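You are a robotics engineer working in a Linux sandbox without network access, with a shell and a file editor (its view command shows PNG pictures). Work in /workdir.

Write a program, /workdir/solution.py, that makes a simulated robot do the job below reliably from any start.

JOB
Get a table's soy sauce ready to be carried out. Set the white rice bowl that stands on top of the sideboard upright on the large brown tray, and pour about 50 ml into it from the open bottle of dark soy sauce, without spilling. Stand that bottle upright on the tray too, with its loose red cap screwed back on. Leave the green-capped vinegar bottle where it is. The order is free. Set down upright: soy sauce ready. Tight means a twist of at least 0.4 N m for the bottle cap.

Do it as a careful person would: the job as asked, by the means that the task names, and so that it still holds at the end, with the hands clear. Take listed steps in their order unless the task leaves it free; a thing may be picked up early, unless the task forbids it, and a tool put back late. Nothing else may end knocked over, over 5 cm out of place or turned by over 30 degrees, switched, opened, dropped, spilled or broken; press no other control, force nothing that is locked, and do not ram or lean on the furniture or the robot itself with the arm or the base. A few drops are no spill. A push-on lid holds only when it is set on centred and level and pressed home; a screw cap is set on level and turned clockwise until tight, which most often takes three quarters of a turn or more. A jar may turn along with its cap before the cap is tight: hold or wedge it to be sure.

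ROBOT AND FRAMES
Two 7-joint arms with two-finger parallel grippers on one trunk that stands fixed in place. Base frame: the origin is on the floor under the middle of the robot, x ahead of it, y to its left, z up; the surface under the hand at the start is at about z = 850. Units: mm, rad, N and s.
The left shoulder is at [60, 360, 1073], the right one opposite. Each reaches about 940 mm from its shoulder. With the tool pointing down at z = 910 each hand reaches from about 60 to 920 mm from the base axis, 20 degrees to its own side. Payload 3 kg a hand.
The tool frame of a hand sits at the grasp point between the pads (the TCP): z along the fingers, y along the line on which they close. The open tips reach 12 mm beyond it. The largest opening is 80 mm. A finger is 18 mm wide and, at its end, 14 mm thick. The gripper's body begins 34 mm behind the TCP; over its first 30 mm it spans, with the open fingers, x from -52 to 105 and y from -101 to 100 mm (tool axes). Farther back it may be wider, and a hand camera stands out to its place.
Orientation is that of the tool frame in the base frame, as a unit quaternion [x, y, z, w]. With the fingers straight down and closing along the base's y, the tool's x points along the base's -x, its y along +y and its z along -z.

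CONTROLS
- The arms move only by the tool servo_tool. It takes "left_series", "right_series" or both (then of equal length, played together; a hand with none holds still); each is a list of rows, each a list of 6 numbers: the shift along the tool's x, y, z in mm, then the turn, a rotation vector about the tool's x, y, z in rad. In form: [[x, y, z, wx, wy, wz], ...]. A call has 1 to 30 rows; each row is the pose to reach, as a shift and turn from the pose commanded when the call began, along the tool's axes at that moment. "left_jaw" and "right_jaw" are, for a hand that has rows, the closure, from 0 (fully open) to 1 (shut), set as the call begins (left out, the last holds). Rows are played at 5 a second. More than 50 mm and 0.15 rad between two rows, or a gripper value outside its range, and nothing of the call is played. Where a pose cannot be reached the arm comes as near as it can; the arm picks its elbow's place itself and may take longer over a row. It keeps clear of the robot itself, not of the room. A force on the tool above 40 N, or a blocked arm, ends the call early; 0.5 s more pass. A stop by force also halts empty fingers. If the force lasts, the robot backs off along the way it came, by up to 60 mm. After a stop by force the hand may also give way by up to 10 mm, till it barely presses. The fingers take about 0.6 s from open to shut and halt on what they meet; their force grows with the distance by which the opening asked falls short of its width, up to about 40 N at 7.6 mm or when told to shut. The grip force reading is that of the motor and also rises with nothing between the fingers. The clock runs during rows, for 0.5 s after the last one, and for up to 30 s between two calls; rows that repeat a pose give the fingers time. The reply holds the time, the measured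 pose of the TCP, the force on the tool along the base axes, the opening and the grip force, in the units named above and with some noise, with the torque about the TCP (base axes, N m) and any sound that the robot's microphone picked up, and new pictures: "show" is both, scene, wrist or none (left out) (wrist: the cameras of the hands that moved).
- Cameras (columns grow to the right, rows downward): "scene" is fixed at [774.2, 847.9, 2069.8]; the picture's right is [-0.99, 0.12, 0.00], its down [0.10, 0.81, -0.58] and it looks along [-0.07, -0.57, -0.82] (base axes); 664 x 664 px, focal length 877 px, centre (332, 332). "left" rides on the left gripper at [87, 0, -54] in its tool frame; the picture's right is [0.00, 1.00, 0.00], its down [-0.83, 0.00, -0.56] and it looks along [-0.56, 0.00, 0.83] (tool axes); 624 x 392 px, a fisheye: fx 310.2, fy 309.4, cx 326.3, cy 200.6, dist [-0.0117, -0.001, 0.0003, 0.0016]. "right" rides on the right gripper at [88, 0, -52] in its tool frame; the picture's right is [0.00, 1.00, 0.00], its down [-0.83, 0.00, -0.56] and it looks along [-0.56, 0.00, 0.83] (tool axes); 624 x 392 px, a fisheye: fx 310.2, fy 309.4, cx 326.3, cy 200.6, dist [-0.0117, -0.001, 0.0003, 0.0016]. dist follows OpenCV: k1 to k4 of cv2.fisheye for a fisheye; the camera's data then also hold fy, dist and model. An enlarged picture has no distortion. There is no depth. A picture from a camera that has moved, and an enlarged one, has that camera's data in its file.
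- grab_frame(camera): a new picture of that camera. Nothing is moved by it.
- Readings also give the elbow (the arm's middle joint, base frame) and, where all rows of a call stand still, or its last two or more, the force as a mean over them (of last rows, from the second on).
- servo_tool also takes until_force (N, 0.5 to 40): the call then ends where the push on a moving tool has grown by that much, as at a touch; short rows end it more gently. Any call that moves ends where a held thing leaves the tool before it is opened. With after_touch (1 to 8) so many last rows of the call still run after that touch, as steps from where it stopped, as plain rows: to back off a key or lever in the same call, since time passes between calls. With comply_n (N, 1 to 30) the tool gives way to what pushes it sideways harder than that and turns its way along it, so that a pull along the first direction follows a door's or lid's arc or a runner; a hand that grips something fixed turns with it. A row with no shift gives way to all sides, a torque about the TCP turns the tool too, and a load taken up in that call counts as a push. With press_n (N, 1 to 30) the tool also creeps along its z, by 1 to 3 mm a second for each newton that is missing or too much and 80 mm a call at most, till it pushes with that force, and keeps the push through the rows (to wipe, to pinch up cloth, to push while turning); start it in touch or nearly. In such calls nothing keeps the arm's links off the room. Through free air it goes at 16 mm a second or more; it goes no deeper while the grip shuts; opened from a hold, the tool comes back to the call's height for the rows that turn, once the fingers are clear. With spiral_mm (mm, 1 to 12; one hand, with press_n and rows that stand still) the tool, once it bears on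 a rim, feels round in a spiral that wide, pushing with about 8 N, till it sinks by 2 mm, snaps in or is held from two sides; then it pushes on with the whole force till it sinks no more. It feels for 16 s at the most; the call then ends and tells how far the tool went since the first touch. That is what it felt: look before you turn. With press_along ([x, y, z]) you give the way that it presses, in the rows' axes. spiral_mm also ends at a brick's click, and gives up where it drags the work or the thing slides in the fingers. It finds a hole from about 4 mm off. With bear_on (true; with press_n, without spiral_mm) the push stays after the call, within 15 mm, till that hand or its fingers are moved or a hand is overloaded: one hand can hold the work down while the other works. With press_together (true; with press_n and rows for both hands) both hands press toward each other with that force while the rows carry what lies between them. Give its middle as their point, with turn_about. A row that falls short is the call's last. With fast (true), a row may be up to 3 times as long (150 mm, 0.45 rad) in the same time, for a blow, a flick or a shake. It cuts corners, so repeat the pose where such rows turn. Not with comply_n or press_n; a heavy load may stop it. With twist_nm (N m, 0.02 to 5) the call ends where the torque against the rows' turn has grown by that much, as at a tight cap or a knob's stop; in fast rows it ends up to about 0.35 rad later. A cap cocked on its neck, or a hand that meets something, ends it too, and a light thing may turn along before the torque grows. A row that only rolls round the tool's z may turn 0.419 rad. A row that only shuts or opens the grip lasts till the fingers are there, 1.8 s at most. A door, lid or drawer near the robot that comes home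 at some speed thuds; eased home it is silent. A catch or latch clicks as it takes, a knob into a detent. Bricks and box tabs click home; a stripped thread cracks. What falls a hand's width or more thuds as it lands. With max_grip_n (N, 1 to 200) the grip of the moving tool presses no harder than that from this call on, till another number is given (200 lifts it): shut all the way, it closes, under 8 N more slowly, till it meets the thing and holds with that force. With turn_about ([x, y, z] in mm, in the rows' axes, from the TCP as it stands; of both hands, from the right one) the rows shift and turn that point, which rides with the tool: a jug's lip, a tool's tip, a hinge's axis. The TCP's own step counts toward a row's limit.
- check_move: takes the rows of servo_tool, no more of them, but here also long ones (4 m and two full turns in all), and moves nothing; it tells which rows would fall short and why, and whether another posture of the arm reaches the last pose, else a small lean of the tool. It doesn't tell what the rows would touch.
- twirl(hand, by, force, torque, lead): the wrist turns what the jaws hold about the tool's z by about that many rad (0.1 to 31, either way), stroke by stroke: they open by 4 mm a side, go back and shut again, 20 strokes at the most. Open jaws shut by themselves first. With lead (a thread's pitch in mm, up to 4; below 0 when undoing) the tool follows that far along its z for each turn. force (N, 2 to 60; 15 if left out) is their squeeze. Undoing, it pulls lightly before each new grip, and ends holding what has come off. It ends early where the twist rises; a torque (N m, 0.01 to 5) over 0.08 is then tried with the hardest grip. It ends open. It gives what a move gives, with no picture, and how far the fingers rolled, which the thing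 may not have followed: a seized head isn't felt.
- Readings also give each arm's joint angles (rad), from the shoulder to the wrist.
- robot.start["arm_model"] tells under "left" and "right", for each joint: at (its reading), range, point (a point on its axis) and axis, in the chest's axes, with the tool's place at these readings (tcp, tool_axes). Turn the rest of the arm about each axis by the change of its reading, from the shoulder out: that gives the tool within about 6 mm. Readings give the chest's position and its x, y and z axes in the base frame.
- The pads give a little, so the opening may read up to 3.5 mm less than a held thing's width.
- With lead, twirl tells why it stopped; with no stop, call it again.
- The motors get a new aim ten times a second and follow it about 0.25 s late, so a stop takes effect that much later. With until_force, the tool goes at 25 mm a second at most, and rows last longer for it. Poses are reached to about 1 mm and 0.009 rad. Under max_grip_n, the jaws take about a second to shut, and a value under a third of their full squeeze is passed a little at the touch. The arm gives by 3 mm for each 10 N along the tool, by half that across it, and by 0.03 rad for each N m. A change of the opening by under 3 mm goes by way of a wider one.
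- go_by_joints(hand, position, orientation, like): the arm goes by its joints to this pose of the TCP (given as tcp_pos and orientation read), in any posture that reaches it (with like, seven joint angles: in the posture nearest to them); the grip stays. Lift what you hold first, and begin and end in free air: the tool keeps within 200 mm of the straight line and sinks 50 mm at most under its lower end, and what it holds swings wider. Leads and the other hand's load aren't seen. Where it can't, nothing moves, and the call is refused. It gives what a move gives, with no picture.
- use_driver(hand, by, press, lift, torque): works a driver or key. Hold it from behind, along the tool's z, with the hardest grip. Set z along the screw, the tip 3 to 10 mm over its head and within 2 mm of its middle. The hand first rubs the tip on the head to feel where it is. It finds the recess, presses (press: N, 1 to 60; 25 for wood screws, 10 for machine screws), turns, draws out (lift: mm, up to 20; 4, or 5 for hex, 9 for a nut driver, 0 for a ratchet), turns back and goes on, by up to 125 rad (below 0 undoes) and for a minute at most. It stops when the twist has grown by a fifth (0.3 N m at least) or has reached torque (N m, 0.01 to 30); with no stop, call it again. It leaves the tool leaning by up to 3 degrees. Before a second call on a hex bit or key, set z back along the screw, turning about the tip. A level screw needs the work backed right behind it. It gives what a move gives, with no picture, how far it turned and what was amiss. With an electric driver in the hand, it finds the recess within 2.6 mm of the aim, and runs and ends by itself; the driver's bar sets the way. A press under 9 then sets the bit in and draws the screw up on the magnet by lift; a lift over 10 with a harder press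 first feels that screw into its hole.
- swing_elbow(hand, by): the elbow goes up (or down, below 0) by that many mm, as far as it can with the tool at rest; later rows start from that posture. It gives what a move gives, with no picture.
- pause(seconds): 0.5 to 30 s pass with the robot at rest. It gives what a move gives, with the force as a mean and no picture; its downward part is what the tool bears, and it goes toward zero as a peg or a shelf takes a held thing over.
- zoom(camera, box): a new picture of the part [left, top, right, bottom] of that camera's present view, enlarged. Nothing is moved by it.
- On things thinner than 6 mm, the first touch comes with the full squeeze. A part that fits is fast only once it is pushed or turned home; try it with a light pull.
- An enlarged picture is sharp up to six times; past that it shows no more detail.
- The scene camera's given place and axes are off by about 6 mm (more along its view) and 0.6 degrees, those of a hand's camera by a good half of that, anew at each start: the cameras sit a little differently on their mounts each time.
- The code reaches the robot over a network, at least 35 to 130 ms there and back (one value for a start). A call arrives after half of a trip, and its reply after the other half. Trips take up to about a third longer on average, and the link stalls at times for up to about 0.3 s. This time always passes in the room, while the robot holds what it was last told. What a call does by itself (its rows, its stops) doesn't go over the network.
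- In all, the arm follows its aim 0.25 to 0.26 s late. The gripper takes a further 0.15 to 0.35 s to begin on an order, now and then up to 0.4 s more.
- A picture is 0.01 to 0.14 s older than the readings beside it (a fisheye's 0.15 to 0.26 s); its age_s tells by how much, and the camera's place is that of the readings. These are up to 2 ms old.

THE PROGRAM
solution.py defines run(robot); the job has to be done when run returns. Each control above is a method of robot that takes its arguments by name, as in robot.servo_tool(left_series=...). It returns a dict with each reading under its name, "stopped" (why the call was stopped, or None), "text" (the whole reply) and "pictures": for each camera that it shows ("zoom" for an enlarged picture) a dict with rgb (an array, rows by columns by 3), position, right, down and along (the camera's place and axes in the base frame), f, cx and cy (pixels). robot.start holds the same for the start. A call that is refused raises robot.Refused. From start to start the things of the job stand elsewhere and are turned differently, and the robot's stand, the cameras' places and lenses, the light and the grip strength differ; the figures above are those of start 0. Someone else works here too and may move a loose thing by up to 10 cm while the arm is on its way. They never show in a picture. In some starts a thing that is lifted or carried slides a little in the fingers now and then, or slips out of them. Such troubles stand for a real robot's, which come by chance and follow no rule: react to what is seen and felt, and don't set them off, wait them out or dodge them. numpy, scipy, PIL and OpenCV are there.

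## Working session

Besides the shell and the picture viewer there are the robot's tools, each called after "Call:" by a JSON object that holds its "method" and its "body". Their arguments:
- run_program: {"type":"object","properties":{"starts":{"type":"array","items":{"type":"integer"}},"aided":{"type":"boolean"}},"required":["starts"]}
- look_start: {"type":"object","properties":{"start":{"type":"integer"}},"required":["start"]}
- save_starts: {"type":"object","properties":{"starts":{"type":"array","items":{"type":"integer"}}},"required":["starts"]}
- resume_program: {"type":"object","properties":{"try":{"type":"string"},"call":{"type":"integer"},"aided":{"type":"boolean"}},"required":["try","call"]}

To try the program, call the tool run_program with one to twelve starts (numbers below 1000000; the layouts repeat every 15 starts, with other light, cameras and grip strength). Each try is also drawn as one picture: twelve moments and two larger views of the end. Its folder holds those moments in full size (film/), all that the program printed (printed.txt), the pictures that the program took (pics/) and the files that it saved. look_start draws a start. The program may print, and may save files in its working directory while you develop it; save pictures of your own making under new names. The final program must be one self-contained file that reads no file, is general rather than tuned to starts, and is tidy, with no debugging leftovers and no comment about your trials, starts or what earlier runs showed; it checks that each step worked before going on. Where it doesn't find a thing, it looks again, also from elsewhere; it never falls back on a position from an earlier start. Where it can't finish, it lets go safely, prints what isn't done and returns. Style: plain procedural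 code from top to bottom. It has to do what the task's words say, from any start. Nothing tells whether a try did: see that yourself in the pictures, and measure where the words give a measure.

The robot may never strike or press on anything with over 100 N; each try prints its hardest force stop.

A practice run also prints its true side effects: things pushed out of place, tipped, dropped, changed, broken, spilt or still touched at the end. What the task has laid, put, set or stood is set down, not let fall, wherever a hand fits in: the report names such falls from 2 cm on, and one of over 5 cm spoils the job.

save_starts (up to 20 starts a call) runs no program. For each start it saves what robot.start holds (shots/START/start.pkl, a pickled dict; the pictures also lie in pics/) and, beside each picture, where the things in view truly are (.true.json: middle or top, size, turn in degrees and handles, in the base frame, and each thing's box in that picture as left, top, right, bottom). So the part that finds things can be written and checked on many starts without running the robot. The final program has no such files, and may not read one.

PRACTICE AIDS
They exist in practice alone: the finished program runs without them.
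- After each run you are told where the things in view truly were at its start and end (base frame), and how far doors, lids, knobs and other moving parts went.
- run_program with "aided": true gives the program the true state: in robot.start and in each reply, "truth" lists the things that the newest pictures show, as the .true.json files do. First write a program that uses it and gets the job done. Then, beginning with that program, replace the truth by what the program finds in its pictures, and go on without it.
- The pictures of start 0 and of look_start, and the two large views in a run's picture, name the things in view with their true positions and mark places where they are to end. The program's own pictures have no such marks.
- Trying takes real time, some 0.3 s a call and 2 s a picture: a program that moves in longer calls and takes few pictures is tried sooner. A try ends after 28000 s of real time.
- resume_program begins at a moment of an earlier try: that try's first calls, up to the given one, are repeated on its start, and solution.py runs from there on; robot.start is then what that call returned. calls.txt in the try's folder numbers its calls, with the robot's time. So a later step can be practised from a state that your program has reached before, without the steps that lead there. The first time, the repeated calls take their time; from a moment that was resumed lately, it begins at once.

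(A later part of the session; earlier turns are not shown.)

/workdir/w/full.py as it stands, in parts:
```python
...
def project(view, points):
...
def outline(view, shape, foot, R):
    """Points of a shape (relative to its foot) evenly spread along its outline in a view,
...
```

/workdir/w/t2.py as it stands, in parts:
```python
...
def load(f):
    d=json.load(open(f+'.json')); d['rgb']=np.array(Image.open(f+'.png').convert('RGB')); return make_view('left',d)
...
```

```bash
cd /workdir && cat p/j_cap.py p/k_job.py w/dev.py w/mock.py
```

```text
# ---------------------------------------------------------------- the cap

STROKE = rad(30)                  # the screwing hand turns this far to either side of the holding hand's line
LEAD = 3. / (2 * math.pi)         # mm that the cap sinks for each rad


def cap_grips(leans=LEANS):
    return top_grips('cap', CAP_HEIGHT, leans)


def closed_bottle_grips():
    return top_grips('bottle', CLOSED - 6, LEANS)


def over_bottle(foot, height, azimuth):
    return foot + height * UP, frame(azimuth, rad(90))


def capping_grip(foot, least=5.):
    """A grip with which the left hand can hold the bottle at a place while the right one caps it, or None."""
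    for grip, _ in usable('left', holding_grips(), foot, least):
        above = [over_bottle(foot, height, grip['azimuth'] + turn)
                 for height in (CLOSED, HOVER + 50) for turn in (-rad(55), rad(55))]
        if all(posture('right', target) is not None for target in above):
            return grip
    return None


def capping_spots():
    """Spots where the bottle doesn't bar the way to the cap, can be capped, and can be picked up from above."""
    places = list(itertools.islice(table_places('bottle', [560., -80.], 110.), 40))
    spots, bottle, cap = [], WORLD.pop('bottle'), WORLD.get('cap')
    on_cap = [] if cap is None else [grip for grip, _ in itertools.islice(usable('right', cap_grips(), cap, 3.), 4)]
    for least, foot in itertools.product((18., 10.), places):
        WORLD['bottle'] = foot
        if len(spots) == 8 or (on_cap and not any(usable('right', on_cap, cap, 3.))):
            continue
        grip = capping_grip(foot, least)
        if grip and (cap is None or np.linalg.norm(foot - cap) > 120) and any(usable('left', closed_bottle_grips(), foot)):
            spots += [(foot, grip['azimuth']), (foot, grip['azimuth'] - rad(15))]
    WORLD['bottle'] = bottle
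    return spots


def way_over_bottle(hand, grip, start, q):
    """A route that brings the cap over the bottle, and the azimuth at which it arrives, or None."""
    for azimuth in np.radians([-75, -120, -165, -30]):
        goal, end = (grip_pose(grip, WORLD['bottle'] + (top - CAP_HEIGHT) * UP, azimuth) for top in (HOVER, CLOSED))
        way = route(hand, start, goal, q, loaded_shape(grip), 'cap')
        if way and follow(hand, [goal, end], way[1]) is not None and room(hand, [end], hand_shape(50), 'bottle') > 15:
            return way[0], azimuth
    return None


def seat_cap(robot, azimuth):
    """Lines the carried cap up with the neck and lowers it till it sits on the thread. Where it
    lands on the neck's lip instead, it is lifted and tried a little to the side."""
    grip = GRIP['right']
    for aside in [np.zeros(3)] * 2 + [1.5 * heading(azimuth + k * rad(135)) for k in range(8)]:
        glide(robot, 'right', grip_pose(grip, WORLD['bottle'] + (HOVER - CAP_HEIGHT) * UP, azimuth))
        locate(robot, 'right', 'bottle')
        if not check_seat(robot, 'right'):
            raise Trouble('the cap does not sit well in the fingers')
        lip = WORLD['bottle'] + aside + BOTTLE_HEIGHT * UP
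        glide(robot, 'right', grip_pose(grip, lip + (HOVER - CAP_HEIGHT - BOTTLE_HEIGHT) * UP, azimuth))
        glide(robot, 'right', grip_pose(grip, lip + 5 * UP, azimuth), within=0.3)
        felt = feel_down(robot, 'right', 21, 4.)
        p, R = pose('right')
        if felt and (p + R @ grip['foot'] - WORLD['bottle'])[2] + CAP_HEIGHT < SEATED + 4:
            return
    raise Trouble('the cap does not go onto the neck')


def twist():
    """The torque between the two hands about the upright, in the screwing sense."""
    return (STATE['right_moment'][2] - STATE['left_moment'][2]) / 2


def screw_cap(robot, line):
    """Turns the seated cap clockwise, stroke by stroke, and then gently on till it is tight."""
    def grip_anew(top):
        set_jaw(robot, 'right', 40)
        start, goal = pose('right'), over_bottle(WORLD['bottle'], top, line + STROKE)
        play(robot, 'right', [between(start, goal, min(k / 8, 1)) for k in range(1, 11)], until_force=6.)
        glide(robot, 'right', goal, within=0.7)
        set_jaw(robot, 'right', 0)
        if not gripping('right'):
            raise Trouble('the cap is not between the fingers')

    top = SEATED
    for _ in range(14):
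        grip_anew(top)
        p, R = pose('right')
        poses = [(p - (1 + LEAD * turn) * UP, rotation(-turn * UP) @ R) for turn in np.linspace(0, 2 * STROKE, 9)]
        if play(robot, 'right', poses, twist_nm=0.3)['stopped']:
            break
        top = max(top - LEAD * 2 * STROKE, CLOSED)
    else:
        raise Trouble('the cap turns without getting tight')
    grip_anew(top)
    twists = []
    while len(twists) < 28 and max(twists, default=0) < TIGHT:
        p, R = pose('right')
        play(robot, 'right', [(p, rotation(-rad(2) * UP) @ R)] * 2)
        twists.append(twist())
        if sum(value > 0.47 for value in twists) == 5:
            break
    if max(twists) < 0.45:
        raise Trouble('the cap does not get tight')


# ---------------------------------------------------------------- the job

def bowl_spots():
    """Spots on the tray where the bowl can be poured into and doesn't bar the way to the bottle."""
    spots, bowl = [], WORLD['bowl']
    for foot in itertools.islice(tray_places('bowl', [660., 400.]), 20):
        WORLD['bowl'] = foot
        if 'poured' in DONE or choose_grip('left', pouring_grips(), way_to_pour):
            spots.append((foot, None))
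        if len(spots) == 3:
            break
    WORLD['bowl'] = bowl
    return spots


def bring_bowl(robot):
    """Stands the bowl on the tray with the left hand, or moves it into that hand's reach with the right one."""
    if move_thing(robot, 'left', rim_grips(), bowl_spots):
        return
    if not move_thing(robot, 'right', rim_grips(), lambda: any_way_round(table_places('bowl', [560., -100.], 60.))):
        raise Trouble('the bowl cannot be gripped')


def pour_sauce(robot):
    if 'left camera' not in DONE:
        calibrate(robot, 'left', 'bowl', rad(160))
    grip = choose_grip('left', pouring_grips(), way_to_pour)
    if grip is None:
        raise Trouble('the bottle cannot be gripped for pouring')
    spots = capping_spots()
    pick_up(robot, 'left', grip)
    check_seat(robot, 'left')
    plan = way_to_pour('left', GRIP['left'], pose('left'), joints('left'))
    if plan is None:
        raise Trouble('the bottle cannot be brought to the bowl')
    for target in plan[0]:
        glide(robot, 'left', target)
    try:
        volume = pour(robot, plan[1])
    finally:
        if 'left' in CARRYING:
            tilt_bottle(robot, plan[1], 0., rad(3))
    print(f'The bowl holds about {volume:.0f} ml.')
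    if volume < WANTED - 8:
        raise Trouble('too little sauce came out')
    DONE.add('poured')
    set_down(robot, 'left', lambda: spots)


def bring_to_capping_spot(robot):
    if not move_thing(robot, 'left', pouring_grips(), capping_spots):
        raise Trouble('the bottle cannot be brought to where both hands reach it')


def put_cap_on(robot):
    """Sets the cap on the neck. A cap that only a leaning hand can get is first put nearer."""
    if capping_grip(WORLD['bottle']) is None or np.linalg.norm(WORLD['bottle'] - WORLD['cap']) < 90:
        return bring_to_capping_spot(robot)
    if 'right camera' not in DONE:
        calibrate(robot, 'right', 'bottle', rad(-75))
    grip = choose_grip('right', cap_grips([0]), way_over_bottle)
    if grip is None:
        ideal = WORLD['cap'][:2] - [150, 100]
        if not move_thing(robot, 'right', cap_grips(), lambda: any_way_round(table_places('cap', ideal, 110.))):
            raise Trouble('the cap cannot be gripped')
        return
    pick_up(robot, 'right', grip)
    plan = way_over_bottle('right', GRIP['right'], pose('right'), joints('right'))
    if plan is None:
        raise Trouble('the cap cannot be brought to the bottle')
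    for target in plan[0]:
        glide(robot, 'right', target)
    seat_cap(robot, plan[1])
    withdraw(robot, 'right')
    DONE.add('cap on')
    del WORLD['cap']
    locate(robot, 'right', 'bottle')


def tighten_cap(robot):
    """Holds the bottle on the table with the left hand and screws the cap tight with the right one."""
    grip = capping_grip(WORLD['bottle'])
    if grip is None:
        return bring_to_capping_spot(robot)
    take(robot, 'left', grip)
    hover = over_bottle(WORLD['bottle'], HOVER, grip['azimuth'] + STROKE)
    fly(robot, 'right', hover, posture('right', hover))
    locate(robot, 'right', 'bottle')
    GRIP['right'] = cap_grips([0])[0]
    glide(robot, 'right', over_bottle(WORLD['bottle'], HOVER - 15, grip['azimuth'] + STROKE))
    screw_cap(robot, grip['azimuth'])
    DONE.add('tight')


def bring_bottle(robot):
    ideal = WORLD['bottle'][:2]
    if not move_thing(robot, 'left', closed_bottle_grips(), lambda: any_way_round(tray_places('bottle', ideal))):
        raise Trouble('the closed bottle cannot be gripped')


def clear_hands(robot):
    """Sets down whatever is carried, lets go of everything and parks both hands."""
    for hand in HANDS[::-1]:
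        if hand in CARRYING:
            name, here = GRIP[hand]['name'], pose(hand)[0][:2]
            set_down(robot, hand, lambda: any_way_round(table_places(name, here, 60.), 20))
        if hand in GRIP:
            withdraw(robot, hand)
        park(robot, hand)


def steps_left():
    """What is still to do, as (words, step)."""
    return [(words, step) for words, step, done in (
        ('the bowl is not on the tray', bring_bowl, 'bowl' in WORLD and on_tray('bowl')),
        ('the sauce is not poured', pour_sauce, 'poured' in DONE),
        ('the cap is not on the bottle', put_cap_on, 'cap on' in DONE),
        ('the cap is not screwed tight', tighten_cap, 'tight' in DONE),
        ('the bottle is not on the tray', bring_bottle, 'bottle' in WORLD and on_tray('bottle'))) if not done]


def run(robot):
    for table in (STATE, WORLD, ROUGH, WOOD, GRIP, CARRYING, DONE):
        table.clear()
    remember(robot.start)
    read_arms(robot.start)
    MOUNT.update(left=np.zeros(3), right=np.zeros(3))
    surveyed, troubles = False, 0
    for _ in range(30):
        try:
            clear_hands(robot)
            if not surveyed:
                survey(robot)
                if not steps_left():
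                    print('Soy sauce ready.')
                    return
            steps_left()[0][1](robot)
            surveyed = bool(steps_left())
        except (Trouble, robot.Refused) as trouble:
            print(f'Trying again: {trouble}.')
            surveyed, troubles = False, troubles + 1
            if troubles == 8:
                break
    try:
        clear_hands(robot)
    except (Trouble, robot.Refused) as trouble:
        print(f'The hands could not be cleared: {trouble}.')
    print('Not done: ' + '; '.join(words for words, _ in steps_left()) + '.')


# ================= dev wrapper
import pickle, time, traceback
np.set_printoptions(precision=1, suppress=True, linewidth=200)
TRUTH = {}
SAVED = []
NAMES = {'rice bowl': 'bowl', 'soy sauce bottle': 'bottle', 'vinegar bottle': 'vinegar', 'tea tin': 'tin', 'canteen tray': 'tray'}
class Spy:
    def __init__(s, robot):
        s.r = robot; s.start = robot.start; s.Refused = robot.Refused; s.n = 0; s.note(robot.start)
    def note(s, reply):
        for t in reply.get('truth') or []:
            n = NAMES.get(t['name'])
            if t['name'] == 'bottle cap' and 'centre' in t:
                v = TRUTH.get('vinegar')
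                if not (v and np.linalg.norm(np.array(t['centre'][:2]) - v['centre'][:2]) < 15) and not (v is None and t['centre'][2] > 900): n = 'cap'
            if n and 'centre' in t:
                o = TRUTH.get(n); held = [g['name'] for g in GRIP.values()]
                if o and n not in held and not (n == 'cap' and 'cap on' in DONE) and (np.linalg.norm(np.subtract(o['centre'], t['centre'])) > 4 or abs(o.get('tilt', 0) - t.get('tilt', 0)) > 3) and not o.get('held'):
                    log('  JUMP', n, o['centre'], '->', t['centre'], 'tilt', t.get('tilt'))
                TRUTH[n] = dict(t, held=n in held)
        for g in GRIP.values():
            if g['name'] in TRUTH: TRUTH[g['name']]['held'] = True
    def __getattr__(s, name):
        f = getattr(s.r, name)
        def call(**k):
            reply = f(**k); s.n += 1; s.note(reply)
            if reply.get('stopped'): log('  stopped:', str(reply['stopped'])[:110])
            t = reply.get('text', '')
            for line in t.split('\n'):
                if 'sound' in line.lower() or 'microphone' in line.lower(): log('  heard:', line[:140])
            return reply
        return call
SPY = [None]
T0 = time.time()
def log(*a): print('[%d t%.0f r%.0f]' % (SPY[0].n if SPY[0] else 0, STATE.get('t', 0), time.time() - T0), *a, flush=True)
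def terr(name, foot):
    t = TRUTH.get(name)
    return '' if not t else 'err %s tilt %s' % (np.array(foot[:2]) - t['centre'][:2], t.get('tilt'))
def wrap(name, after=None, before=None):
    f = globals()[name]
    def g(*a, **k):
        if before: before(*a, **k)
        r = f(*a, **k)
        if after: after(r, *a, **k)
        return r
    globals()[name] = g
LASTFIT = [None]
def _fit(r, view, shape, foot, R=None, **k):
    LASTFIT[0] = r
    if r[1] > 0.5 and (R is None or view['dist'] is None):
        v = {k: view[k] for k in ('hand', 'axes', 'position', 'focal', 'centre', 'dist')}; v['rgb'] = view['rgb'].astype(np.uint8)
        SAVED.append(dict(kind='fit', view=v, shape=shape, foot=r[0], R=R, mount=MOUNT[view['hand']].copy(), n=SPY[0].n, pose=pose(view['hand']), truth=dict(TRUTH)))
wrap('fit_outline', _fit)
wrap('read_table', lambda r, v: log('table', r, 'edges', WORLD['edges'][1:], 'tray', WORLD['tray'][0], round(math.degrees(WORLD['tray'][1])), terr('tray', WORLD['tray'][0]), '|', '; '.join('%s %s %s' % (n, WORLD[n][:2], terr(n, WORLD[n])[:18]) for n in BULK if n in WORLD)))
wrap('locate', lambda r, robot, hand, name: log('locate', hand, name, r[0], 'share %.2f' % LASTFIT[0][1], terr(name, r[0])))
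wrap('calibrate', lambda r, robot, hand, name, az: log('mount', hand, MOUNT[hand], WORLD[name], terr(name, WORLD[name])))
def _seat_before(robot, hand, view=None): LASTFIT.append(GRIP[hand]['foot'].copy())
def _seat(r, robot, hand, view=None):
    g = GRIP[hand]; p, R = pose(hand); old = LASTFIT.pop()
    if view is None or np.linalg.norm(g['foot'] - old) > 1: log('seat', hand, g['name'], r, 'share %.2f' % LASTFIT[0][1], 'shift', g['foot'] - old, 'foot', p + R @ g['foot'], terr(g['name'], p + R @ g['foot']), 'w', STATE[hand + '_width'])
wrap('check_seat', _seat, _seat_before)
wrap('take', lambda r, robot, hand, g: log('took', hand, g['name'], 'w', STATE[hand + '_width'], 'F', STATE[hand + '_contact_force']),
     lambda robot, hand, g: log('take', hand, g['name'], 'az %d' % math.degrees(g['azimuth'])))
wrap('tray_moved', lambda r, *a: log('tray_moved', r))
wrap('feel_down', lambda r, robot, hand, *a: log('felt', r, 'foot', pose(hand)[0] + pose(hand)[1] @ GRIP[hand]['foot'], 'F', STATE[hand + '_contact_force']))
def _bowl(r, robot, view, az):
    p, R = pose('left'); tilt = math.degrees(math.acos((R @ GRIP['left']['axes'])[2, 2]))
    log('pour tilt %.1f vol %.1f share %.2f' % (tilt, r, LASTFIT[0][1]), LASTFIT[0][0], 'F', STATE.get('left_mean force'))
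    v = dict(view); v['rgb'] = v['rgb'].astype(np.uint8)
    SAVED.append(dict(view=v, bowl=LASTFIT[0][0], az=az, tilt=tilt, vol=r, t=STATE['t'], pose=(p, R), grip=dict(GRIP['left']), n=SPY[0].n))
wrap('read_bowl', _bowl)
wrap('twist', lambda r: log('twist %.2f' % r, 'L', STATE['left_moment'], 'F', STATE['right_contact_force']))
for _n in ('bring_bowl', 'pour_sauce', 'put_cap_on', 'tighten_cap', 'bring_bottle', 'screw_cap'):
    wrap(_n, None, lambda *a, _n=_n: log('==', _n))
_run = run
def run(robot):
    SPY[0] = Spy(robot)
    try:
        _run(SPY[0])
    except Exception:
        print(traceback.format_exc()[-1500:])
    log('end', DONE)
    pickle.dump(SAVED, open('saved.pkl', 'wb'))
"""Kinematic mock: checks planning and flow without the simulator."""
import pickle,sys,time,copy
sys.path.insert(0,'w'); from lay import lay
exec(open('w/full.py').read())
np.set_printoptions(precision=0,suppress=True,linewidth=220)
VERB='-v' in sys.argv
class Robot:
    class Refused(Exception): pass
    def __init__(s,start,T):
        read_arms(start); s.T=T; s.q={h:np.array(start[h+'_joint angles']) for h in HANDS}; s.w={h:80. for h in HANDS}; s.t=0; s.held={}; s.start=dict(start); s.start.update(s.reply()); s.minroom=99; s.turn=0; s.qm=9; s.calls=0
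    def reply(s,stopped=None):
        r=dict(t=s.t,stopped=stopped,left_moment=[0,0,-max(0,(getattr(s,'turn',0)-5.7)*2.3)],right_moment=[0,0,max(0,(getattr(s,'turn',0)-5.7)*2.3)],pictures={'left':None})
        for h in HANDS:
            p,R=forward(h,s.q[h])[:2]; r.update({h+'_tcp_pos':p,h+'_orientation':Rotation.from_matrix(R).as_quat(),h+'_joint angles':s.q[h],h+'_width':s.w[h]})
        return r
    def servo_tool(s,left_series=None,right_series=None,left_jaw=None,right_jaw=None,until_force=None,twist_nm=None,show=None):
        s.calls+=1
        h='left' if left_series else 'right'; rows=np.array(left_series or right_series); jaw=left_jaw if h=='left' else right_jaw
        d=np.diff(np.r_[np.zeros((1,6)),rows],axis=0)
        assert len(rows)<=30 and np.linalg.norm(d[:,:3],axis=1).max()<=50 and np.linalg.norm(d[:,3:],axis=1).max()<=0.15+(0.26 if abs(d[:,:5]).max()<1e-3 else 0),(len(rows),d)
        if jaw is not None:
            s.w[h]=80*(1-jaw); s.held.pop(h,None)
            if jaw==1:
                g=GRIP[h]; s.w[h]=g['width']; s.held[h]=g
        p0,R0=forward(h,s.q[h])[:2]; s.t+=0.5
        for row,dd in zip(rows,d):
            s.t+=0.2; tg=(p0+R0@row[:3],R0@rotation(row[3:])); q=inverse(h,tg,s.q[h],0.01)
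            if q is None: print('   UNREACHED',h,tg[0]); continue
            s.q[h]=q; s.qm=min(s.qm,(q-ARM[h]['limits'][0]).min(),(ARM[h]['limits'][1]-q).min())
            if h in CARRYING:
                g=s.held[h]; f=tg[0]+tg[1]@g['foot']; s.T[g['name']]=f
                floor=on_floor(f)[2]
                if g['name']=='cap' and np.linalg.norm((f-s.T['bottle'])[:2])<3: floor=TABLE+SEATED-16
                if until_force and f[2]<=floor: return s.reply('touch')
            if h=='right' and h in s.held and 'cap on' in DONE:
                s.turn+=dd[5]
                if twist_nm and s.turn>5.8: return s.reply('twist')
        return s.reply()
    def go_by_joints(s,hand,position,orientation,like):
        s.calls+=1; s.q[hand]=np.array(like); s.t+=3; return s.reply()
def trial(T,start):
    R=Robot(start,T); G=globals(); log=[]
    G['wide_view']=lambda robot,hand:None
    def rt(views):
        WORLD.clear(); WORLD.update({k:v for k,v in T.items() if not(k=='cap' and 'cap on' in DONE)})
        for k in BULK:
            if k in WORLD: WORLD[k]=on_floor(WORLD[k])
        return []
    def loc(robot,hand,name):
        WORLD[name]=on_floor(T[name]); return WORLD[name],dict(axes=pose(hand)[1].T)
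    G.update(read_table=rt,locate=loc,tray_moved=lambda *a:False,check_seat=lambda *a:True,make_view=lambda *a:None)
    vol=[0]
    def rb(robot,view,az):
        tilt=math.degrees(math.acos((pose('left')[1]@GRIP['left']['axes'])[2,2])); vol[0]=max(vol[0],(tilt-83)*6); return vol[0]
    G['read_bowl']=rb
    def tk(robot,hand,grip):
        at=grip_pose(grip,WORLD[grip['name']])
        log.append('%s %s@%d,%d az%d p%d r%d'%(hand[0].upper(),grip['name'],*WORLD[grip['name']][:2],math.degrees(grip['azimuth']),round(math.degrees(math.atan2(-at[1][2,2],at[1][:,2]@heading(grip['azimuth'])))),room(hand,way_out(grip,at),hand_shape(grip['opening']),grip['name'])))
        return take0(robot,hand,grip)
    G['take']=tk
    out=[]; G['print']=lambda *a:out.append(' '.join(map(str,a)))
    t0=time.time(); run(R); del G['print']
    return log,out,R,time.time()-t0
take0=take
def layout(s):
    o=lay(s); g=lambda n:np.r_[list(o[n].values())[0]['centre'][:2],850.]
    pot=g('electric cooking pot'); t=list(o['canteen tray'].values())[0]
    return dict(edges=(np.array([1.,0]),pot[0]-271,pot[0]+229),tray=(np.array(t['centre'][:2]),rad(t['yaw'])),bowl=g('rice bowl'),cap=g('red cap'),vinegar=g('vinegar bottle'),tin=pot+[107,390,0],pot=pot,bottle=g('soy sauce bottle'))
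if __name__=='__main__':
    for s in [int(a) for a in sys.argv[1:] if a.isdigit()]:
        start=pickle.load(open(f'shots/{s%15}/start.pkl','rb')); T=layout(s%15)
        if s>=15:
            rng=np.random.default_rng(s); WORLD.clear(); WORLD.update(T)
            for n in ('bowl','bottle','cap'):
                while 1:
                    a=rng.uniform(0,7); p=T[n]+rng.uniform(40,100)*heading(a)
                    if gaps(p[None],n)[0]>BULK[n][0]+15 and p[0]>T['edges'][1]+BULK[n][0] and inside_tray(p)<0: break
                T[n]=WORLD[n]=p
        log,out,R,dt=trial(T,start)
        print(s,'ok ' if out[-1]=='Soy sauce ready.' else 'BAD',' | '.join(log),'| end',T['bowl'][:2],T['bottle'][:2],'t%d calls %d cpu%d qm%.2f'%(R.t,R.calls,dt,R.qm),sorted(set(o for o in out if not o.startswith(('Soy','The bowl holds')))),flush=True)
```

```bash
cd /workdir && cat runs/016_start11/printed.txt | cut -c1-220 | head -150
```

```text
[13 t20 r33] table [] edges (np.float64(498.0), np.float64(992.0)) tray [820. 328.] 86 err [ 5. -5.] tilt 0 | bowl [ 545. -242.] err [-1. -1.] tilt; bottle [544. 120.] err [-1.  0.] tilt; cap [ 793. -111.] ; vinegar [ 87
[13 t20 r33] == bring_bowl
[13 t20 r34] take left bowl az 180
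[18 t29 r48] locate left bowl [ 548.4 -241.3  847.8] share 1.00 err [ 2.4 -0.3] tilt 0
[20 t32 r53] locate left bowl [ 548.3 -240.9  848.2] share 0.88 err [2.3 0.1] tilt 0
[22 t35 r58] took left bowl w 2.9 F [0.1, -0.6, 3.5]
[27 t46 r81] tray_moved False
[29 t48 r91]   stopped: stopped in row 22 (left hand): the force on the tool changed by as much as was asked; the commanded pose now l
[29 t53 r91] felt True foot [788.2 390.  856.7] F [0.1, 1.0, -0.1]
[32 t56 r97] locate left bowl [790.  390.9 851.5] share 0.88 err [ 2.  -0.1] tilt 0
[35 t62 r103] == pour_sauce
[39 t66 r111] locate left bowl [789.6 388.3 851.5] share 1.00 err [ 1.6 -2.7] tilt 0
[42 t72 r119] locate left bowl [789.3 392.3 851.9] share 1.00 err [1.3 1.3] tilt 0
[45 t76 r126] locate left bowl [790.6 390.2 851.8] share 1.00 err [ 2.6 -0.8] tilt 0
[45 t76 r126] mount left [-1.  -0.6 -3.1] [788.1 390.2 854. ] err [ 0.1 -0.8] tilt 0
[45 t76 r127] take left bottle az -80
[51 t84 r140] locate left bottle [544.9 118.1 847.9] share 1.00 err [-0.1 -1.9] tilt 0
[54 t86 r146] locate left bottle [544.6 117.7 849.7] share 1.00 err [-0.4 -2.3] tilt 0
[58 t94 r154] took left bottle w 49.8 F [-1.3, -0.4, 0.9]
[60 t95 r158] seat left bottle True share 0.98 shift [-1.2  1.4 -0.7] foot [541.4 120.5 875.3] err [-1.6 -0.5] tilt 1 w 49.8
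[66 t110 r186] pour tilt 53.9 vol 0.0 share 0.77 [788.2 390.7 854.2] F [-0.33, -0.41, 0.16]
[67 t114 r202] pour tilt 72.3 vol 0.0 share 0.75 [788.  390.2 853.8] F [0.21, 0.11, -2.54]
[68 t116 r213] pour tilt 74.8 vol 0.0 share 0.77 [788.  389.7 853.8] F [0.29, 0.05, -2.23]
[69 t119 r225] pour tilt 77.5 vol 0.0 share 0.81 [788.1 389.8 853.8] F [0.05, -0.01, -2.53]
[70 t121 r235] pour tilt 80.4 vol 0.0 share 0.79 [788.  389.9 853.8] F [-0.06, -0.06, -2.26]
[71 t123 r247] pour tilt 82.6 vol 0.0 share 0.78 [788.1 389.9 853.9] F [-0.2, -0.25, -2.45]
[72 t126 r265] pour tilt 84.6 vol 2.4 share 0.74 [788.  390.1 853.9] F [-0.14, 0.13, -2.28]
[74 t130 r289] pour tilt 71.2 vol 10.4 share 0.78 [787.8 389.9 854. ] F [0.07, -0.14, -2.21]
[75 t131 r297] pour tilt 70.7 vol 10.4 share 0.76 [788.1 390.1 853.9] F [0.07, -0.14, -2.21]
[76 t137 r339] pour tilt 89.4 vol 33.8 share 0.76 [788.2 390.  853.8] F [0.0, 0.04, -2.0]
[78 t141 r362] pour tilt 75.3 vol 38.5 share 0.78 [788.2 390.  854. ] F [0.04, -0.13, -1.8]
[79 t142 r369] pour tilt 75.6 vol 38.1 share 0.76 [788.2 389.9 854.2] F [0.04, -0.13, -1.8]
[80 t148 r399] pour tilt 91.3 vol 59.7 share 0.85 [788.1 390.1 853.8] F [-0.01, 0.12, -1.98]
[82 t152 r415] seat left bottle True share 0.93 shift [-1.2 -0.6 -2.6] foot [788.5 532.4 932.1] err [-0.5 64.4] tilt 75 w 49.0
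[82 t152 r415] pour tilt 77.6 vol 50.9 share 0.76 [787.9 389.9 853.5] F [0.02, -0.03, -1.87]
[83 t154 r419] pour tilt 77.1 vol 50.9 share 0.84 [788.1 390.1 854. ] F [0.02, -0.03, -1.87]
The bowl holds about 51 ml.
[87 t166 r445] seat left bottle True share 0.95 shift [-0.2  0.5  1.4] foot [555.7 -82.1 941.8] err [-1.3  0.9] tilt 3 w 48.9
[89 t168 r460]   stopped: stopped in row 24 (left hand): the force on the tool changed by as much as was asked; the commanded pose now l
[89 t174 r460] felt True foot [559.4 -80.  850.9] F [0.6, -0.7, -0.7]
[93 t177 r470] locate left bottle [560.3 -86.3 849.4] share 1.00 err [ 0.3 -2.3] tilt 0
[96 t184 r481] == put_cap_on
[100 t187 r492] locate right bottle [561.2 -84.  851.2] share 1.00 err [1.2 0. ] tilt 0
[103 t193 r505] locate right bottle [559.8 -82.2 851.9] share 1.00 err [-0.2  1.8] tilt 0
[106 t197 r515] locate right bottle [560.8 -83.1 851.8] share 1.00 err [0.8 0.9] tilt 0
[106 t197 r515] mount right [ 1.2 -1.3  1.1] [559.8 -83.6 850. ] err [-0.2  0.4] tilt 0
[106 t197 r516] take right cap az 205
[112 t204 r532] locate right cap [ 795.5 -110.1  847.8] share 0.97 err [-0.5 -0.1] tilt 0
[115 t207 r540] locate right cap [ 795.7 -110.   849.5] share 0.99 err [-0.3  0. ] tilt 0
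[119 t214 r552] took right cap w 28.6 F [-0.2, -0.3, 0.4]
[124 t219 r574] seat right cap True share 0.53 shift [-11.    0.8   9.5] foot [ 659.6 -203.7  951. ] err [11.6  6.3] tilt 0 w 28.6
[126 t221 r594]   stopped: stopped in row 29 (right hand): the force on the tool changed by as much as was asked; the commanded pose now 
[126 t228 r594] felt True foot [ 647.2 -209.9  845.5] F [1.2, -0.4, -0.4]
[130 t230 r604] locate right cap [ 635.1 -216.   849.6] share 1.00 err [ 0.1 -0. ] tilt 0
[133 t236 r613] == put_cap_on
[133 t236 r613] take right cap az 250
[138 t243 r627] locate right cap [ 635.2 -216.4  848.2] share 0.98 err [ 0.2 -0.4] tilt 0
[141 t245 r635] locate right cap [ 635.  -215.9  849.7] share 0.94 err [0.  0.1] tilt 0
[145 t252 r643] took right cap w 28.4 F [0.2, 0.8, -0.8]
[150 t258 r658] locate right bottle [559.7 -83.7 849.8] share 1.00 err [-0.3  0.3] tilt 0
[152 t258 r663] seat right cap True share 0.60 shift [-1.   0.6  1.2] foot [ 558.5  -81.8 1010. ] err [-0.5  1.2] tilt 1 w 28.4
[157 t263 r677]   stopped: stopped in row 12 (right hand): the force on the tool changed by as much as was asked; the commanded pose now 
[157 t266 r677] felt True foot [561.4 -84.6 982.5] F [-0.1, 0.5, 0.9]
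[160 t268 r683] locate right bottle [559.6 -83.6 849.7] share 1.00 err [-0.4  0.4] tilt 0
[162 t268 r687] seat right cap True share 0.54 shift [-0.6  0.2  0. ] foot [ 557.7  -82.6 1012.4] err [-1.3  1.4] tilt 1 w 28.4
[166 t272 r698]   stopped: stopped in row 12 (right hand): the force on the tool changed by as much as was asked; the commanded pose now 
[166 t275 r698] felt True foot [559.6 -84.6 982.3] F [-0.1, 0.2, 0.0]
[169 t277 r704] locate right bottle [559.9 -83.5 849.5] share 0.98 err [-0.1  0.5] tilt 0
[171 t277 r709] seat right cap True share 0.56 shift [-0.2 -0.4  0.8] foot [ 559.3  -83.8 1010.9] err [-0.7  1.2] tilt 1 w 28.4
[175 t281 r719]   stopped: stopped in row 13 (right hand): the force on the tool changed by as much as was asked; the commanded pose now 
[175 t284 r719] felt True foot [560.7 -84.2 981.6] F [0.1, 0.6, 0.5]
[178 t286 r725] locate right bottle [559.7 -83.6 849.9] share 1.00 err [-0.3  0.4] tilt 0
[180 t286 r729] seat right cap True share 0.58 shift [ 0.   0.1 -1.3] foot [ 559.5  -84.  1013. ] err [-0.5  1. ] tilt 1 w 28.4
[184 t290 r741]   stopped: stopped in row 11 (right hand): the force on the tool changed by as much as was asked; the commanded pose now 
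[184 t293 r741] felt True foot [560.9 -82.5 983. ] F [0.4, 0.3, 0.3]
[187 t295 r747] locate right bottle [559.9 -83.5 849.9] share 1.00 err [-0.1  0.5] tilt 0
[189 t295 r751] seat right cap True share 0.61 shift [ 0.  -0.3  0.8] foot [ 559.4  -82.  1011.4] err [-0.6  1. ] tilt 1 w 28.4
[193 t299 r760]   stopped: stopped in row 14 (right hand): the force on the tool changed by as much as was asked; the commanded pose now 
[193 t303 r760] felt True foot [557.6 -84.3 982.1] F [0.5, -1.1, 0.6]
[196 t304 r767] locate right bottle [560.  -83.6 850. ] share 0.98 err [-0.   0.4] tilt 0
[198 t304 r771] seat right cap True share 0.56 shift [ 0.3 -0.1 -1.2] foot [ 560.6  -83.5 1012.9] err [-0.4  1.5] tilt 1 w 28.4
[202 t309 r780]   stopped: stopped in row 11 (right hand): the force on the tool changed by as much as was asked; the commanded pose now 
[202 t311 r780] felt True foot [562.1 -84.4 983.4] F [0.8, -0.3, 0.1]
[205 t313 r786] locate right bottle [560.  -83.6 849.8] share 1.00 err [-0.   0.4] tilt 0
[207 t313 r790] seat right cap True share 0.56 shift [-0.1  0.2  1.2] foot [ 560.   -84.5 1011.2] err [-1.   1.5] tilt 1 w 28.4
[211 t317 r801]   stopped: stopped in row 14 (right hand): the force on the tool changed by as much as was asked; the commanded pose now 
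[211 t321 r801] felt True foot [559.5 -81.1 982. ] F [-0.6, -0.8, 0.5]
[214 t322 r807] locate right bottle [559.7 -83.5 849.7] share 1.00 err [-0.3  0.5] tilt 0
[216 t322 r811] seat right cap True share 0.56 shift [-0.5  0.1 -0.6] foot [ 559.2  -83.  1012.5] err [-0.8  2. ] tilt 0 w 28.4
[220 t326 r819]   stopped: stopped in row 10 (right hand): the force on the tool changed by as much as was asked; the commanded pose now 
[220 t329 r819] felt True foot [559.3 -85.4 982.7] F [0.0, -0.6, 0.9]
[223 t331 r828] locate right bottle [559.9 -83.8 849.7] share 0.98 err [-0.1  0.2] tilt 0
[225 t331 r832] seat right cap True share 0.57 shift [ 1.  -0.1  0.6] foot [ 560.2  -82.8 1012.1] err [-0.8  1.2] tilt 0 w 28.4
[229 t335 r845]   stopped: stopped in row 23 (right hand): the force on the tool changed by as much as was asked; the commanded pose now 
[229 t340 r845] felt True foot [560.3 -83.7 972.6] F [0.2, -0.4, -0.2]
[233 t343 r854] locate right bottle [559.9 -86.  853.1] share 0.78 err [-0.1 -1. ] tilt 0
[235 t347 r858] == tighten_cap
[235 t347 r858] take left bottle az -80
[240 t353 r869] locate left bottle [559.8 -85.6 852.4] share 0.96 err [-0.2 -0.6] tilt 0
[243 t356 r875] locate left bottle [559.9 -81.3 853.1] share 0.61 err [-0.1  3.7] tilt 0
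[248 t364 r885] took left bottle w 48.8 F [0.9, -0.3, -0.4]
[252 t369 r897] locate right bottle [560.8 -85.9 853. ] share 0.78 err [-0.2 -0.9] tilt 0
[253 t371 r899] == screw_cap
[284 t420 r1009]   stopped: stopped in row 5 (right hand): the torque grew by the amount asked; the commanded pose is now the measured one
[291 t432 r1032] twist 0.51 L [0.01, 0.05, -0.52] F [-0.7, -0.4, 2.8]
[292 t433 r1035] twist 0.52 L [0.03, 0.06, -0.5] F [-1.1, -1.1, 2.2]
[293 t434 r1038] twist 0.55 L [0.03, 0.11, -0.54] F [-0.5, -0.1, 3.5]
[294 t435 r1042] twist 0.64 L [0.16, 0.08, -0.64] F [-1.1, 2.2, 2.0]
[303 t452 r1071] == bring_bottle
[303 t452 r1071] take left bottle az 220
[308 t458 r1082] locate left bottle [561.9 -84.1 847.9] share 0.86 err [1.9 0.9] tilt 0
[311 t459 r1087] locate left bottle [561.6 -84.2 848. ] share 0.89 err [1.6 0.8] tilt 0
[313 t463 r1091] took left bottle w 28.9 F [-0.2, 0.3, 0.2]
[318 t471 r1108] tray_moved False
[320 t471 r1112] seat left bottle True share 0.91 shift [-1.  -0.4  1.5] foot [749.3 220.6 896.8] err [2.3 1.6] tilt 1 w 28.9
[322 t473 r1123]   stopped: stopped in row 26 (left hand): the force on the tool changed by as much as was asked; the commanded pose now l
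[322 t479 r1123] felt True foot [747.4 220.2 852.3] F [0.8, 0.0, -1.5]
[326 t481 r1130] locate left bottle [746.9 219.8 851.7] share 0.86 err [1.9 0.8] tilt 0
[338 t497 r1155] table [] edges (np.float64(496.0), np.float64(992.0)) tray [818. 328.] 86 err [ 3. -5.] tilt 0 | bowl [780. 391.] err [-8.  0.] tilt; bottle [743. 219.] err [-2.  0.] tilt; vinegar [ 871. -229.] err [-5.
Soy sauce ready.
[338 t497 r1155] end {'cap on', 'right camera', 'poured', 'left camera', 'tight'}
```

```bash
cd /workdir && cat > w/f1.py <<'E'
import pickle,sys,glob
exec(open('w/full.py').read())
np.set_printoptions(precision=1,suppress=True,linewidth=200)
for f in sorted(glob.glob('runs/016_*/saved.pkl')):
    S=pickle.load(open(f,'rb'))
    print(f,len(S))
    for i,e in enumerate(S):
        if e.get('kind')=='fit' and e['shape']!='bowl':
            t=e['truth']; n='cap' if e['shape']=='cap' else 'bottle'
            print(' ',i,e['n'],e['view']['hand'],e['shape'],'held' if e['R'] is not None else '',e['foot'],t.get(n,{}).get('centre'),t.get(n,{}).get('tilt'),e['view']['rgb'].shape,e['view']['focal'])
E
python3 w/f1.py | head -120
```

```text
runs/016_start1/saved.pkl 58
  9 75 left bottle  [ 735.4 -139.8  847.1] [734.0, -139.0, 916.0] 0 (624, 624, 3) [1637.4 1637.4]
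  10 78 left bottle  [ 735.5 -140.1  849. ] [734.0, -139.0, 916.0] 0 (624, 624, 3) [868.6 868.6]
  41 114 left bottle  [ 559.5 -281.8  848.9] [558.0, -280.0, 916.0] 0 (624, 624, 3) [876.8 876.8]
  42 121 right bottle  [ 558.6 -280.   854.3] [558.0, -280.0, 916.0] 0 (624, 624, 3) [1321.4 1321.4]
  43 124 right bottle  [ 556.3 -279.7  855.1] [558.0, -280.0, 916.0] 0 (624, 624, 3) [1322.6 1322.6]
  44 127 right bottle  [ 557.4 -279.3  854.7] [558.0, -280.0, 916.0] 0 (624, 624, 3) [1325.2 1325.2]
  45 133 right cap  [ 655.2 -159.8  848.1] [656.0, -160.0, 858.0] 0 (624, 624, 3) [1720. 1720.]
  46 136 right cap  [ 655.5 -160.6  849.9] [656.0, -160.0, 858.0] 0 (624, 624, 3) [1188.7 1188.7]
  47 144 right bottle  [ 557.3 -280.3  850. ] [558.0, -280.0, 916.0] 0 (624, 624, 3) [1277.8 1277.8]
  48 146 right cap held [ 558.  -279.1 1012.4] [558.0, -280.0, 1021.0] 0 (624, 624, 3) [855.3 855.3]
  49 154 right closed bottle  [ 557.1 -282.9  853.1] [557.0, -282.0, 916.0] 0 (624, 624, 3) [1269.7 1269.7]
  50 161 left closed bottle  [ 558.  -281.   851.5] [557.0, -282.0, 916.0] 0 (624, 624, 3) [1603.5 1603.5]
  51 164 left closed bottle  [ 556.9 -277.2  852.4] [557.0, -282.0, 916.0] 0 (624, 624, 3) [819.2 819.2]
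  52 165 left closed bottle  [ 556.9 -277.3  852.4] [557.0, -282.0, 916.0] 0 (624, 624, 3) [766.5 766.5]
  53 174 right closed bottle  [ 558.3 -282.2  853.1] [558.0, -281.0, 917.0] 0 (624, 624, 3) [1298. 1298.]
  54 228 left closed bottle  [ 562.6 -281.   847.8] [558.0, -281.0, 916.0] 0 (624, 624, 3) [1212.4 1212.4]
  55 231 left closed bottle  [ 562.6 -280.9  847.5] [558.0, -281.0, 916.0] 0 (624, 624, 3) [1175.7 1175.7]
  56 240 left closed bottle held [656.6 120.2 900.2] [652.0, 121.0, 968.0] 0 (624, 624, 3) [895.3 895.3]
  57 246 left closed bottle  [657.9 121.1 852.1] [654.0, 121.0, 920.0] 0 (624, 624, 3) [1160.1 1160.1]
runs/016_start11/saved.pkl 74
  6 51 left bottle  [544.9 118.1 847.9] [545.0, 120.0, 916.0] 0 (624, 624, 3) [1637.4 1637.4]
  7 54 left bottle  [544.6 117.7 849.7] [545.0, 120.0, 916.0] 0 (624, 624, 3) [897.6 897.6]
  38 93 left bottle  [560.3 -86.3 849.4] [560.0, -84.0, 916.0] 0 (624, 624, 3) [897.6 897.6]
  39 100 right bottle  [561.2 -84.  851.2] [560.0, -84.0, 916.0] 0 (624, 624, 3) [1325.2 1325.2]
  40 103 right bottle  [559.8 -82.2 851.9] [560.0, -84.0, 916.0] 0 (624, 624, 3) [1305.3 1305.3]
  41 106 right bottle  [560.8 -83.1 851.8] [560.0, -84.0, 916.0] 0 (624, 624, 3) [1323.9 1323.9]
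  42 112 right cap  [ 795.5 -110.1  847.8] [796.0, -110.0, 858.0] 0 (624, 624, 3) [1385.6 1385.6]
  43 115 right cap  [ 795.7 -110.   849.5] [796.0, -110.0, 858.0] 0 (624, 624, 3) [1130. 1130.]
  44 124 right cap held [ 659.6 -203.7  951. ] [648.0, -210.0, 963.0] 0 (624, 624, 3) [908.7 908.7]
  45 130 right cap  [ 635.1 -216.   849.6] [635.0, -216.0, 858.0] 0 (624, 624, 3) [1261.7 1261.7]
  46 138 right cap  [ 635.2 -216.4  848.2] [635.0, -216.0, 858.0] 0 (624, 624, 3) [1715.8 1715.8]
  47 141 right cap  [ 635.  -215.9  849.7] [635.0, -216.0, 858.0] 0 (624, 624, 3) [1194.8 1194.8]
  48 150 right bottle  [559.7 -83.7 849.8] [560.0, -84.0, 916.0] 0 (624, 624, 3) [1301.7 1301.7]
  49 152 right cap held [ 558.5  -81.8 1010. ] [559.0, -83.0, 1018.0] 1 (624, 624, 3) [871.8 871.8]
  50 160 right bottle  [559.6 -83.6 849.7] [560.0, -84.0, 916.0] 0 (624, 624, 3) [1322.6 1322.6]
  51 162 right cap held [ 557.7  -82.6 1012.4] [559.0, -84.0, 1021.0] 1 (624, 624, 3) [887.9 887.9]
  52 169 right bottle  [559.9 -83.5 849.5] [560.0, -84.0, 916.0] 0 (624, 624, 3) [1320.2 1320.2]
  53 171 right cap held [ 559.3  -83.8 1010.9] [560.0, -85.0, 1020.0] 1 (624, 624, 3) [884.5 884.5]
  54 178 right bottle  [559.7 -83.6 849.9] [560.0, -84.0, 916.0] 0 (624, 624, 3) [1321.4 1321.4]
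  55 180 right cap held [ 559.5  -84.  1013. ] [560.0, -85.0, 1021.0] 1 (624, 624, 3) [904.6 904.6]
  56 187 right bottle  [559.9 -83.5 849.9] [560.0, -84.0, 916.0] 0 (624, 624, 3) [1322.6 1322.6]
  57 189 right cap held [ 559.4  -82.  1011.4] [560.0, -83.0, 1020.0] 1 (624, 624, 3) [882.3 882.3]
  58 196 right bottle  [560.  -83.6 850. ] [560.0, -84.0, 916.0] 0 (624, 624, 3) [1343. 1343.]
  59 198 right cap held [ 560.6  -83.5 1012.9] [561.0, -85.0, 1021.0] 1 (624, 624, 3) [902.9 902.9]
  60 205 right bottle  [560.  -83.6 849.8] [560.0, -84.0, 916.0] 0 (624, 624, 3) [1318.9 1318.9]
  61 207 right cap held [ 560.   -84.5 1011.2] [561.0, -86.0, 1020.0] 1 (624, 624, 3) [881.2 881.2]
  62 214 right bottle  [559.7 -83.5 849.7] [560.0, -84.0, 916.0] 0 (624, 624, 3) [1322.6 1322.6]
  63 216 right cap held [ 559.2  -83.  1012.5] [560.0, -85.0, 1021.0] 0 (624, 624, 3) [890.8 890.8]
  64 223 right bottle  [559.9 -83.8 849.7] [560.0, -84.0, 916.0] 0 (624, 624, 3) [1322.6 1322.6]
  65 225 right cap held [ 560.2  -82.8 1012.1] [561.0, -84.0, 1021.0] 0 (624, 624, 3) [891.3 891.3]
  66 233 right closed bottle  [559.9 -86.  853.1] [560.0, -85.0, 916.0] 0 (624, 624, 3) [1280.2 1280.2]
  67 240 left closed bottle  [559.8 -85.6 852.4] [560.0, -85.0, 916.0] 0 (624, 624, 3) [1603.5 1603.5]
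  68 243 left closed bottle  [559.9 -81.3 853.1] [560.0, -85.0, 916.0] 0 (624, 624, 3) [837.3 837.3]
  69 252 right closed bottle  [560.8 -85.9 853. ] [561.0, -85.0, 916.0] 0 (624, 624, 3) [1301.7 1301.7]
  70 308 left closed bottle  [561.9 -84.1 847.9] [560.0, -85.0, 916.0] 0 (624, 624, 3) [1288.4 1288.4]
  71 311 left closed bottle  [561.6 -84.2 848. ] [560.0, -85.0, 916.0] 0 (624, 624, 3) [1231.6 1231.6]
  72 320 left closed bottle held [749.3 220.6 896.8] [747.0, 219.0, 965.0] 1 (624, 624, 3) [917.1 917.1]
  73 326 left closed bottle  [746.9 219.8 851.7] [745.0, 219.0, 920.0] 0 (624, 624, 3) [1244.8 1244.8]
runs/016_start20/saved.pkl 54
  6 53 left bottle  [750.9 145.8 847.5] [751.0, 147.0, 916.0] 0 (624, 624, 3) [1639.3 1639.3]
  7 56 left bottle  [750.3 145.4 849.2] [751.0, 147.0, 916.0] 0 (624, 624, 3) [834.9 834.9]
  38 92 left bottle  [ 533.5 -101.7  849. ] [535.0, -100.0, 916.0] 0 (624, 624, 3) [841.4 841.4]
  39 99 right bottle  [ 530.6 -100.9  856.3] [535.0, -100.0, 916.0] 0 (624, 624, 3) [1325.2 1325.2]
  40 102 right bottle  [ 538.8 -101.9  856.5] [535.0, -100.0, 916.0] 0 (624, 624, 3) [1323.9 1323.9]
  41 105 right bottle  [ 534.2 -103.8  856.5] [535.0, -100.0, 916.0] 0 (624, 624, 3) [1306.6 1306.6]
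  42 111 right cap  [670.  -22.  848.3] [670.0, -23.0, 858.0] 0 (624, 624, 3) [1709.5 1709.5]
  43 115 right cap  [670.1 -22.2 849.8] [670.0, -23.0, 858.0] 0 (624, 624, 3) [1144.8 1144.8]
  44 122 right bottle  [535.  -98.4 850. ] [535.0, -100.0, 916.0] 0 (624, 624, 3) [1247. 1247.]
  45 124 right cap held [ 535.7  -95.9 1012.3] [536.0, -98.0, 1021.0] 0 (624, 624, 3) [804.1 804.1]
  46 132 right closed bottle  [ 534.8 -101.2  853.6] [534.0, -101.0, 916.0] 0 (624, 624, 3) [1224.1 1224.1]
  47 139 left closed bottle  [ 533.4 -101.2  851.2] [534.0, -101.0, 916.0] 0 (624, 624, 3) [1594.4 1594.4]
  48 142 left closed bottle  [ 532.6 -101.4  852.3] [534.0, -101.0, 916.0] 0 (624, 624, 3) [792.2 792.2]
  49 150 right closed bottle  [ 533.4 -100.7  853.1] [533.0, -101.0, 917.0] 0 (624, 624, 3) [1227.3 1227.3]
  50 205 left closed bottle  [ 534.5 -100.2  847.4] [533.0, -101.0, 916.0] 0 (624, 624, 3) [1234.9 1234.9]
  51 208 left closed bottle  [ 534.4 -100.3  847.5] [533.0, -101.0, 916.0] 0 (624, 624, 3) [1176.6 1176.6]
  52 218 left closed bottle held [611.4 291.4 899.1] [610.0, 290.0, 968.0] 1 (624, 624, 3) [863.7 863.7]
  53 224 left closed bottle  [611.1 290.3 851.6] [610.0, 289.0, 920.0] 0 (624, 624, 3) [1190.7 1190.7]
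runs/016_start23/saved.pkl 54
  6 51 left bottle  [ 591.8 -117.6  847.5] [593.0, -117.0, 916.0] 0 (624, 624, 3) [1649. 1649.]
  7 54 left bottle  [ 591.8 -118.5  849.5] [593.0, -117.0, 916.0] 0 (624, 624, 3) [873. 873.]
  38 92 left bottle  [606.3 -80.6 849.7] [607.0, -79.0, 916.0] 0 (624, 624, 3) [881.7 881.7]
  39 99 right bottle  [607.3 -76.4 850.2] [607.0, -79.0, 916.0] 0 (624, 624, 3) [1326.4 1326.4]
  40 102 right bottle  [605.9 -78.7 850.9] [607.0, -79.0, 916.0] 0 (624, 624, 3) [1305.3 1305.3]
  41 105 right bottle  [605.6 -77.3 850.7] [607.0, -79.0, 916.0] 0 (624, 624, 3) [1306.6 1306.6]
  42 111 right cap  [ 770.  -159.6  847.8] [770.0, -160.0, 858.0] 0 (624, 624, 3) [1724.3 1724.3]
  43 114 right cap  [ 769.2 -158.9  849.6] [770.0, -160.0, 858.0] 0 (624, 624, 3) [1211.3 1211.3]
  44 123 right bottle  [607.3 -78.2 850.2] [607.0, -79.0, 916.0] 0 (624, 624, 3) [1283.8 1283.8]
  45 125 right cap held [ 606.8  -74.3 1011. ] [607.0, -75.0, 1019.0] 0 (624, 624, 3) [891.3 891.3]
  46 132 right closed bottle  [608.8 -80.5 853.6] [608.0, -80.0, 916.0] 0 (624, 624, 3) [1294.4 1294.4]
  47 139 left closed bottle  [605.9 -78.9 852.3] [608.0, -80.0, 916.0] 0 (624, 624, 3) [1624. 1624.]
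  48 142 left closed bottle  [607.1 -80.5 851.8] [608.0, -80.0, 916.0] 0 (624, 624, 3) [811.1 811.1]
  49 150 right closed bottle  [608.  -80.1 852.7] [607.0, -81.0, 917.0] 0 (624, 624, 3) [1322.6 1322.6]
  50 207 left closed bottle  [607.8 -79.2 847.8] [607.0, -80.0, 916.0] 0 (624, 624, 3) [1254.9 1254.9]
  51 210 left closed bottle  [607.6 -79.3 847.4] [607.0, -80.0, 916.0] 0 (624, 624, 3) [1215.6 1215.6]
  52 220 left closed bottle held [685.4 240.4 896.6] [684.0, 239.0, 965.0] 0 (624, 624, 3) [876.8 876.8]
  53 226 left closed bottle  [685.6 240.2 851.9] [685.0, 239.0, 920.0] 0 (624, 624, 3) [1234.9 1234.9]
runs/016_start3/saved.pkl 46
  6 49 left bottle  [647.7   9.3 847.8] [646.0, 10.0, 916.0] 0 (624, 624, 3) [1645.1 1645.1]
  7 52 left bottle  [647.6   9.2 849.5] [646.0, 10.0, 916.0] 0 (624, 624, 3) [828.9 828.9]
  34 86 left bottle  [ 603.4 -144.1  849.3] [602.0, -143.0, 916.0] 0 (624, 624, 3) [795.9 795.9]
  35 93 right bottle  [ 607.  -140.2  845.1] [602.0, -143.0, 916.0] 0 (624, 624, 3) [1322.6 1322.6]
  36 96 right bottle  [ 597.4 -140.5  845.4] [602.0, -143.0, 916.0] 0 (624, 624, 3) [1323.9 1323.9]
  37 99 right bottle  [ 602.1 -138.1  845.3] [602.0, -143.0, 916.0] 0 (624, 624, 3) [1323.9 1323.9]
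  38 105 right cap  [ 813.1 -111.3  848. ] [813.0, -110.0, 858.0] 0 (624, 624, 3) [1728.5 1728.5]
  39 122 right cap  [ 813.5 -111.1  848. ] [813.0, -110.0, 858.0] 0 (624, 624, 3) [1724.3 1724.3]
  40 139 right cap  [ 813.4 -111.2  848. ] [813.0, -110.0, 858.0] 0 (624, 624, 3) [1728.5 1728.5]
  41 156 right cap  [ 813.3 -111.2  848.6] [813.0, -110.0, 858.0] 0 (624, 624, 3) [1726.5 1726.5]
  42 173 right cap  [ 813.5 -111.3  847.8] [813.0, -110.0, 858.0] 0 (624, 624, 3) [1728.5 1728.5]
  43 190 right cap  [ 813.3 -111.3  848.4] [813.0, -110.0, 858.0] 0 (624, 624, 3) [1726.5 1726.5]
  44 207 right cap  [ 813.3 -111.1  848.1] [813.0, -110.0, 858.0] 0 (624, 624, 3) [1726.5 1726.5]
  45 224 right cap  [ 813.4 -111.3  847.8] [813.0, -110.0, 858.0] 0 (624, 624, 3) [1728.5 1728.5]
runs/016_start9/saved.pkl 61
  9 71 left bottle  [688.3 -31.8 847.8] [689.0, -31.0, 916.0] 0 (624, 624, 3) [1678.7 1678.7]
  10 74 left bottle  [687.9 -32.1 849.2] [689.0, -31.0, 916.0] 0 (624, 624, 3) [877.3 877.3]
  41 111 left bottle  [ 557.9 -122.2  849.1] [559.0, -121.0, 916.0] 0 (624, 624, 3) [883.4 883.4]
  42 118 right bottle  [ 561.  -122.3  853.9] [559.0, -121.0, 916.0] 0 (624, 624, 3) [1305.3 1305.3]
  43 121 right bottle  [ 561.6 -118.5  854.3] [559.0, -121.0, 916.0] 0 (624, 624, 3) [1323.9 1323.9]
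  44 124 right bottle  [ 562.1 -120.7  853.9] [559.0, -121.0, 916.0] 0 (624, 624, 3) [1323.9 1323.9]
  45 130 right cap  [794.6 -58.9 848.4] [794.0, -60.0, 858.0] 0 (624, 624, 3) [1384.2 1384.2]
```

```bash
cd /workdir && cat > w/f2.py <<'E'
import pickle,sys,glob
exec(open('w/full.py').read())
tiles=[]
for st,i in [(11,49),(11,44),(1,48),(20,45),(11,66),(11,68),(11,70),(11,48),(11,72)]:
    e=pickle.load(open(f'runs/016_start{st}/saved.pkl','rb'))[i]
    v=e['view']; im=np.clip(v['rgb']*1.3,0,255).astype(np.uint8).copy()
    R=np.eye(3) if e['R'] is None else e['R']
    pts,n=outline(v,e['shape'],e['foot'],R)
    for p in project(v,e['foot']+pts): cv2.circle(im,(int(round(p[0])),int(round(p[1]))),1,(0,255,0),-1)
    cv2.putText(im,f"{st} {i} {e['shape']}",(5,20),0,0.7,(255,255,0),2)
    tiles.append(im)
cv2.imwrite('w/v.png',np.vstack([np.hstack(tiles[k:k+3]) for k in (0,3,6)])[...,::-1])
E
python3 w/f2.py
```

```text
(no output)
```

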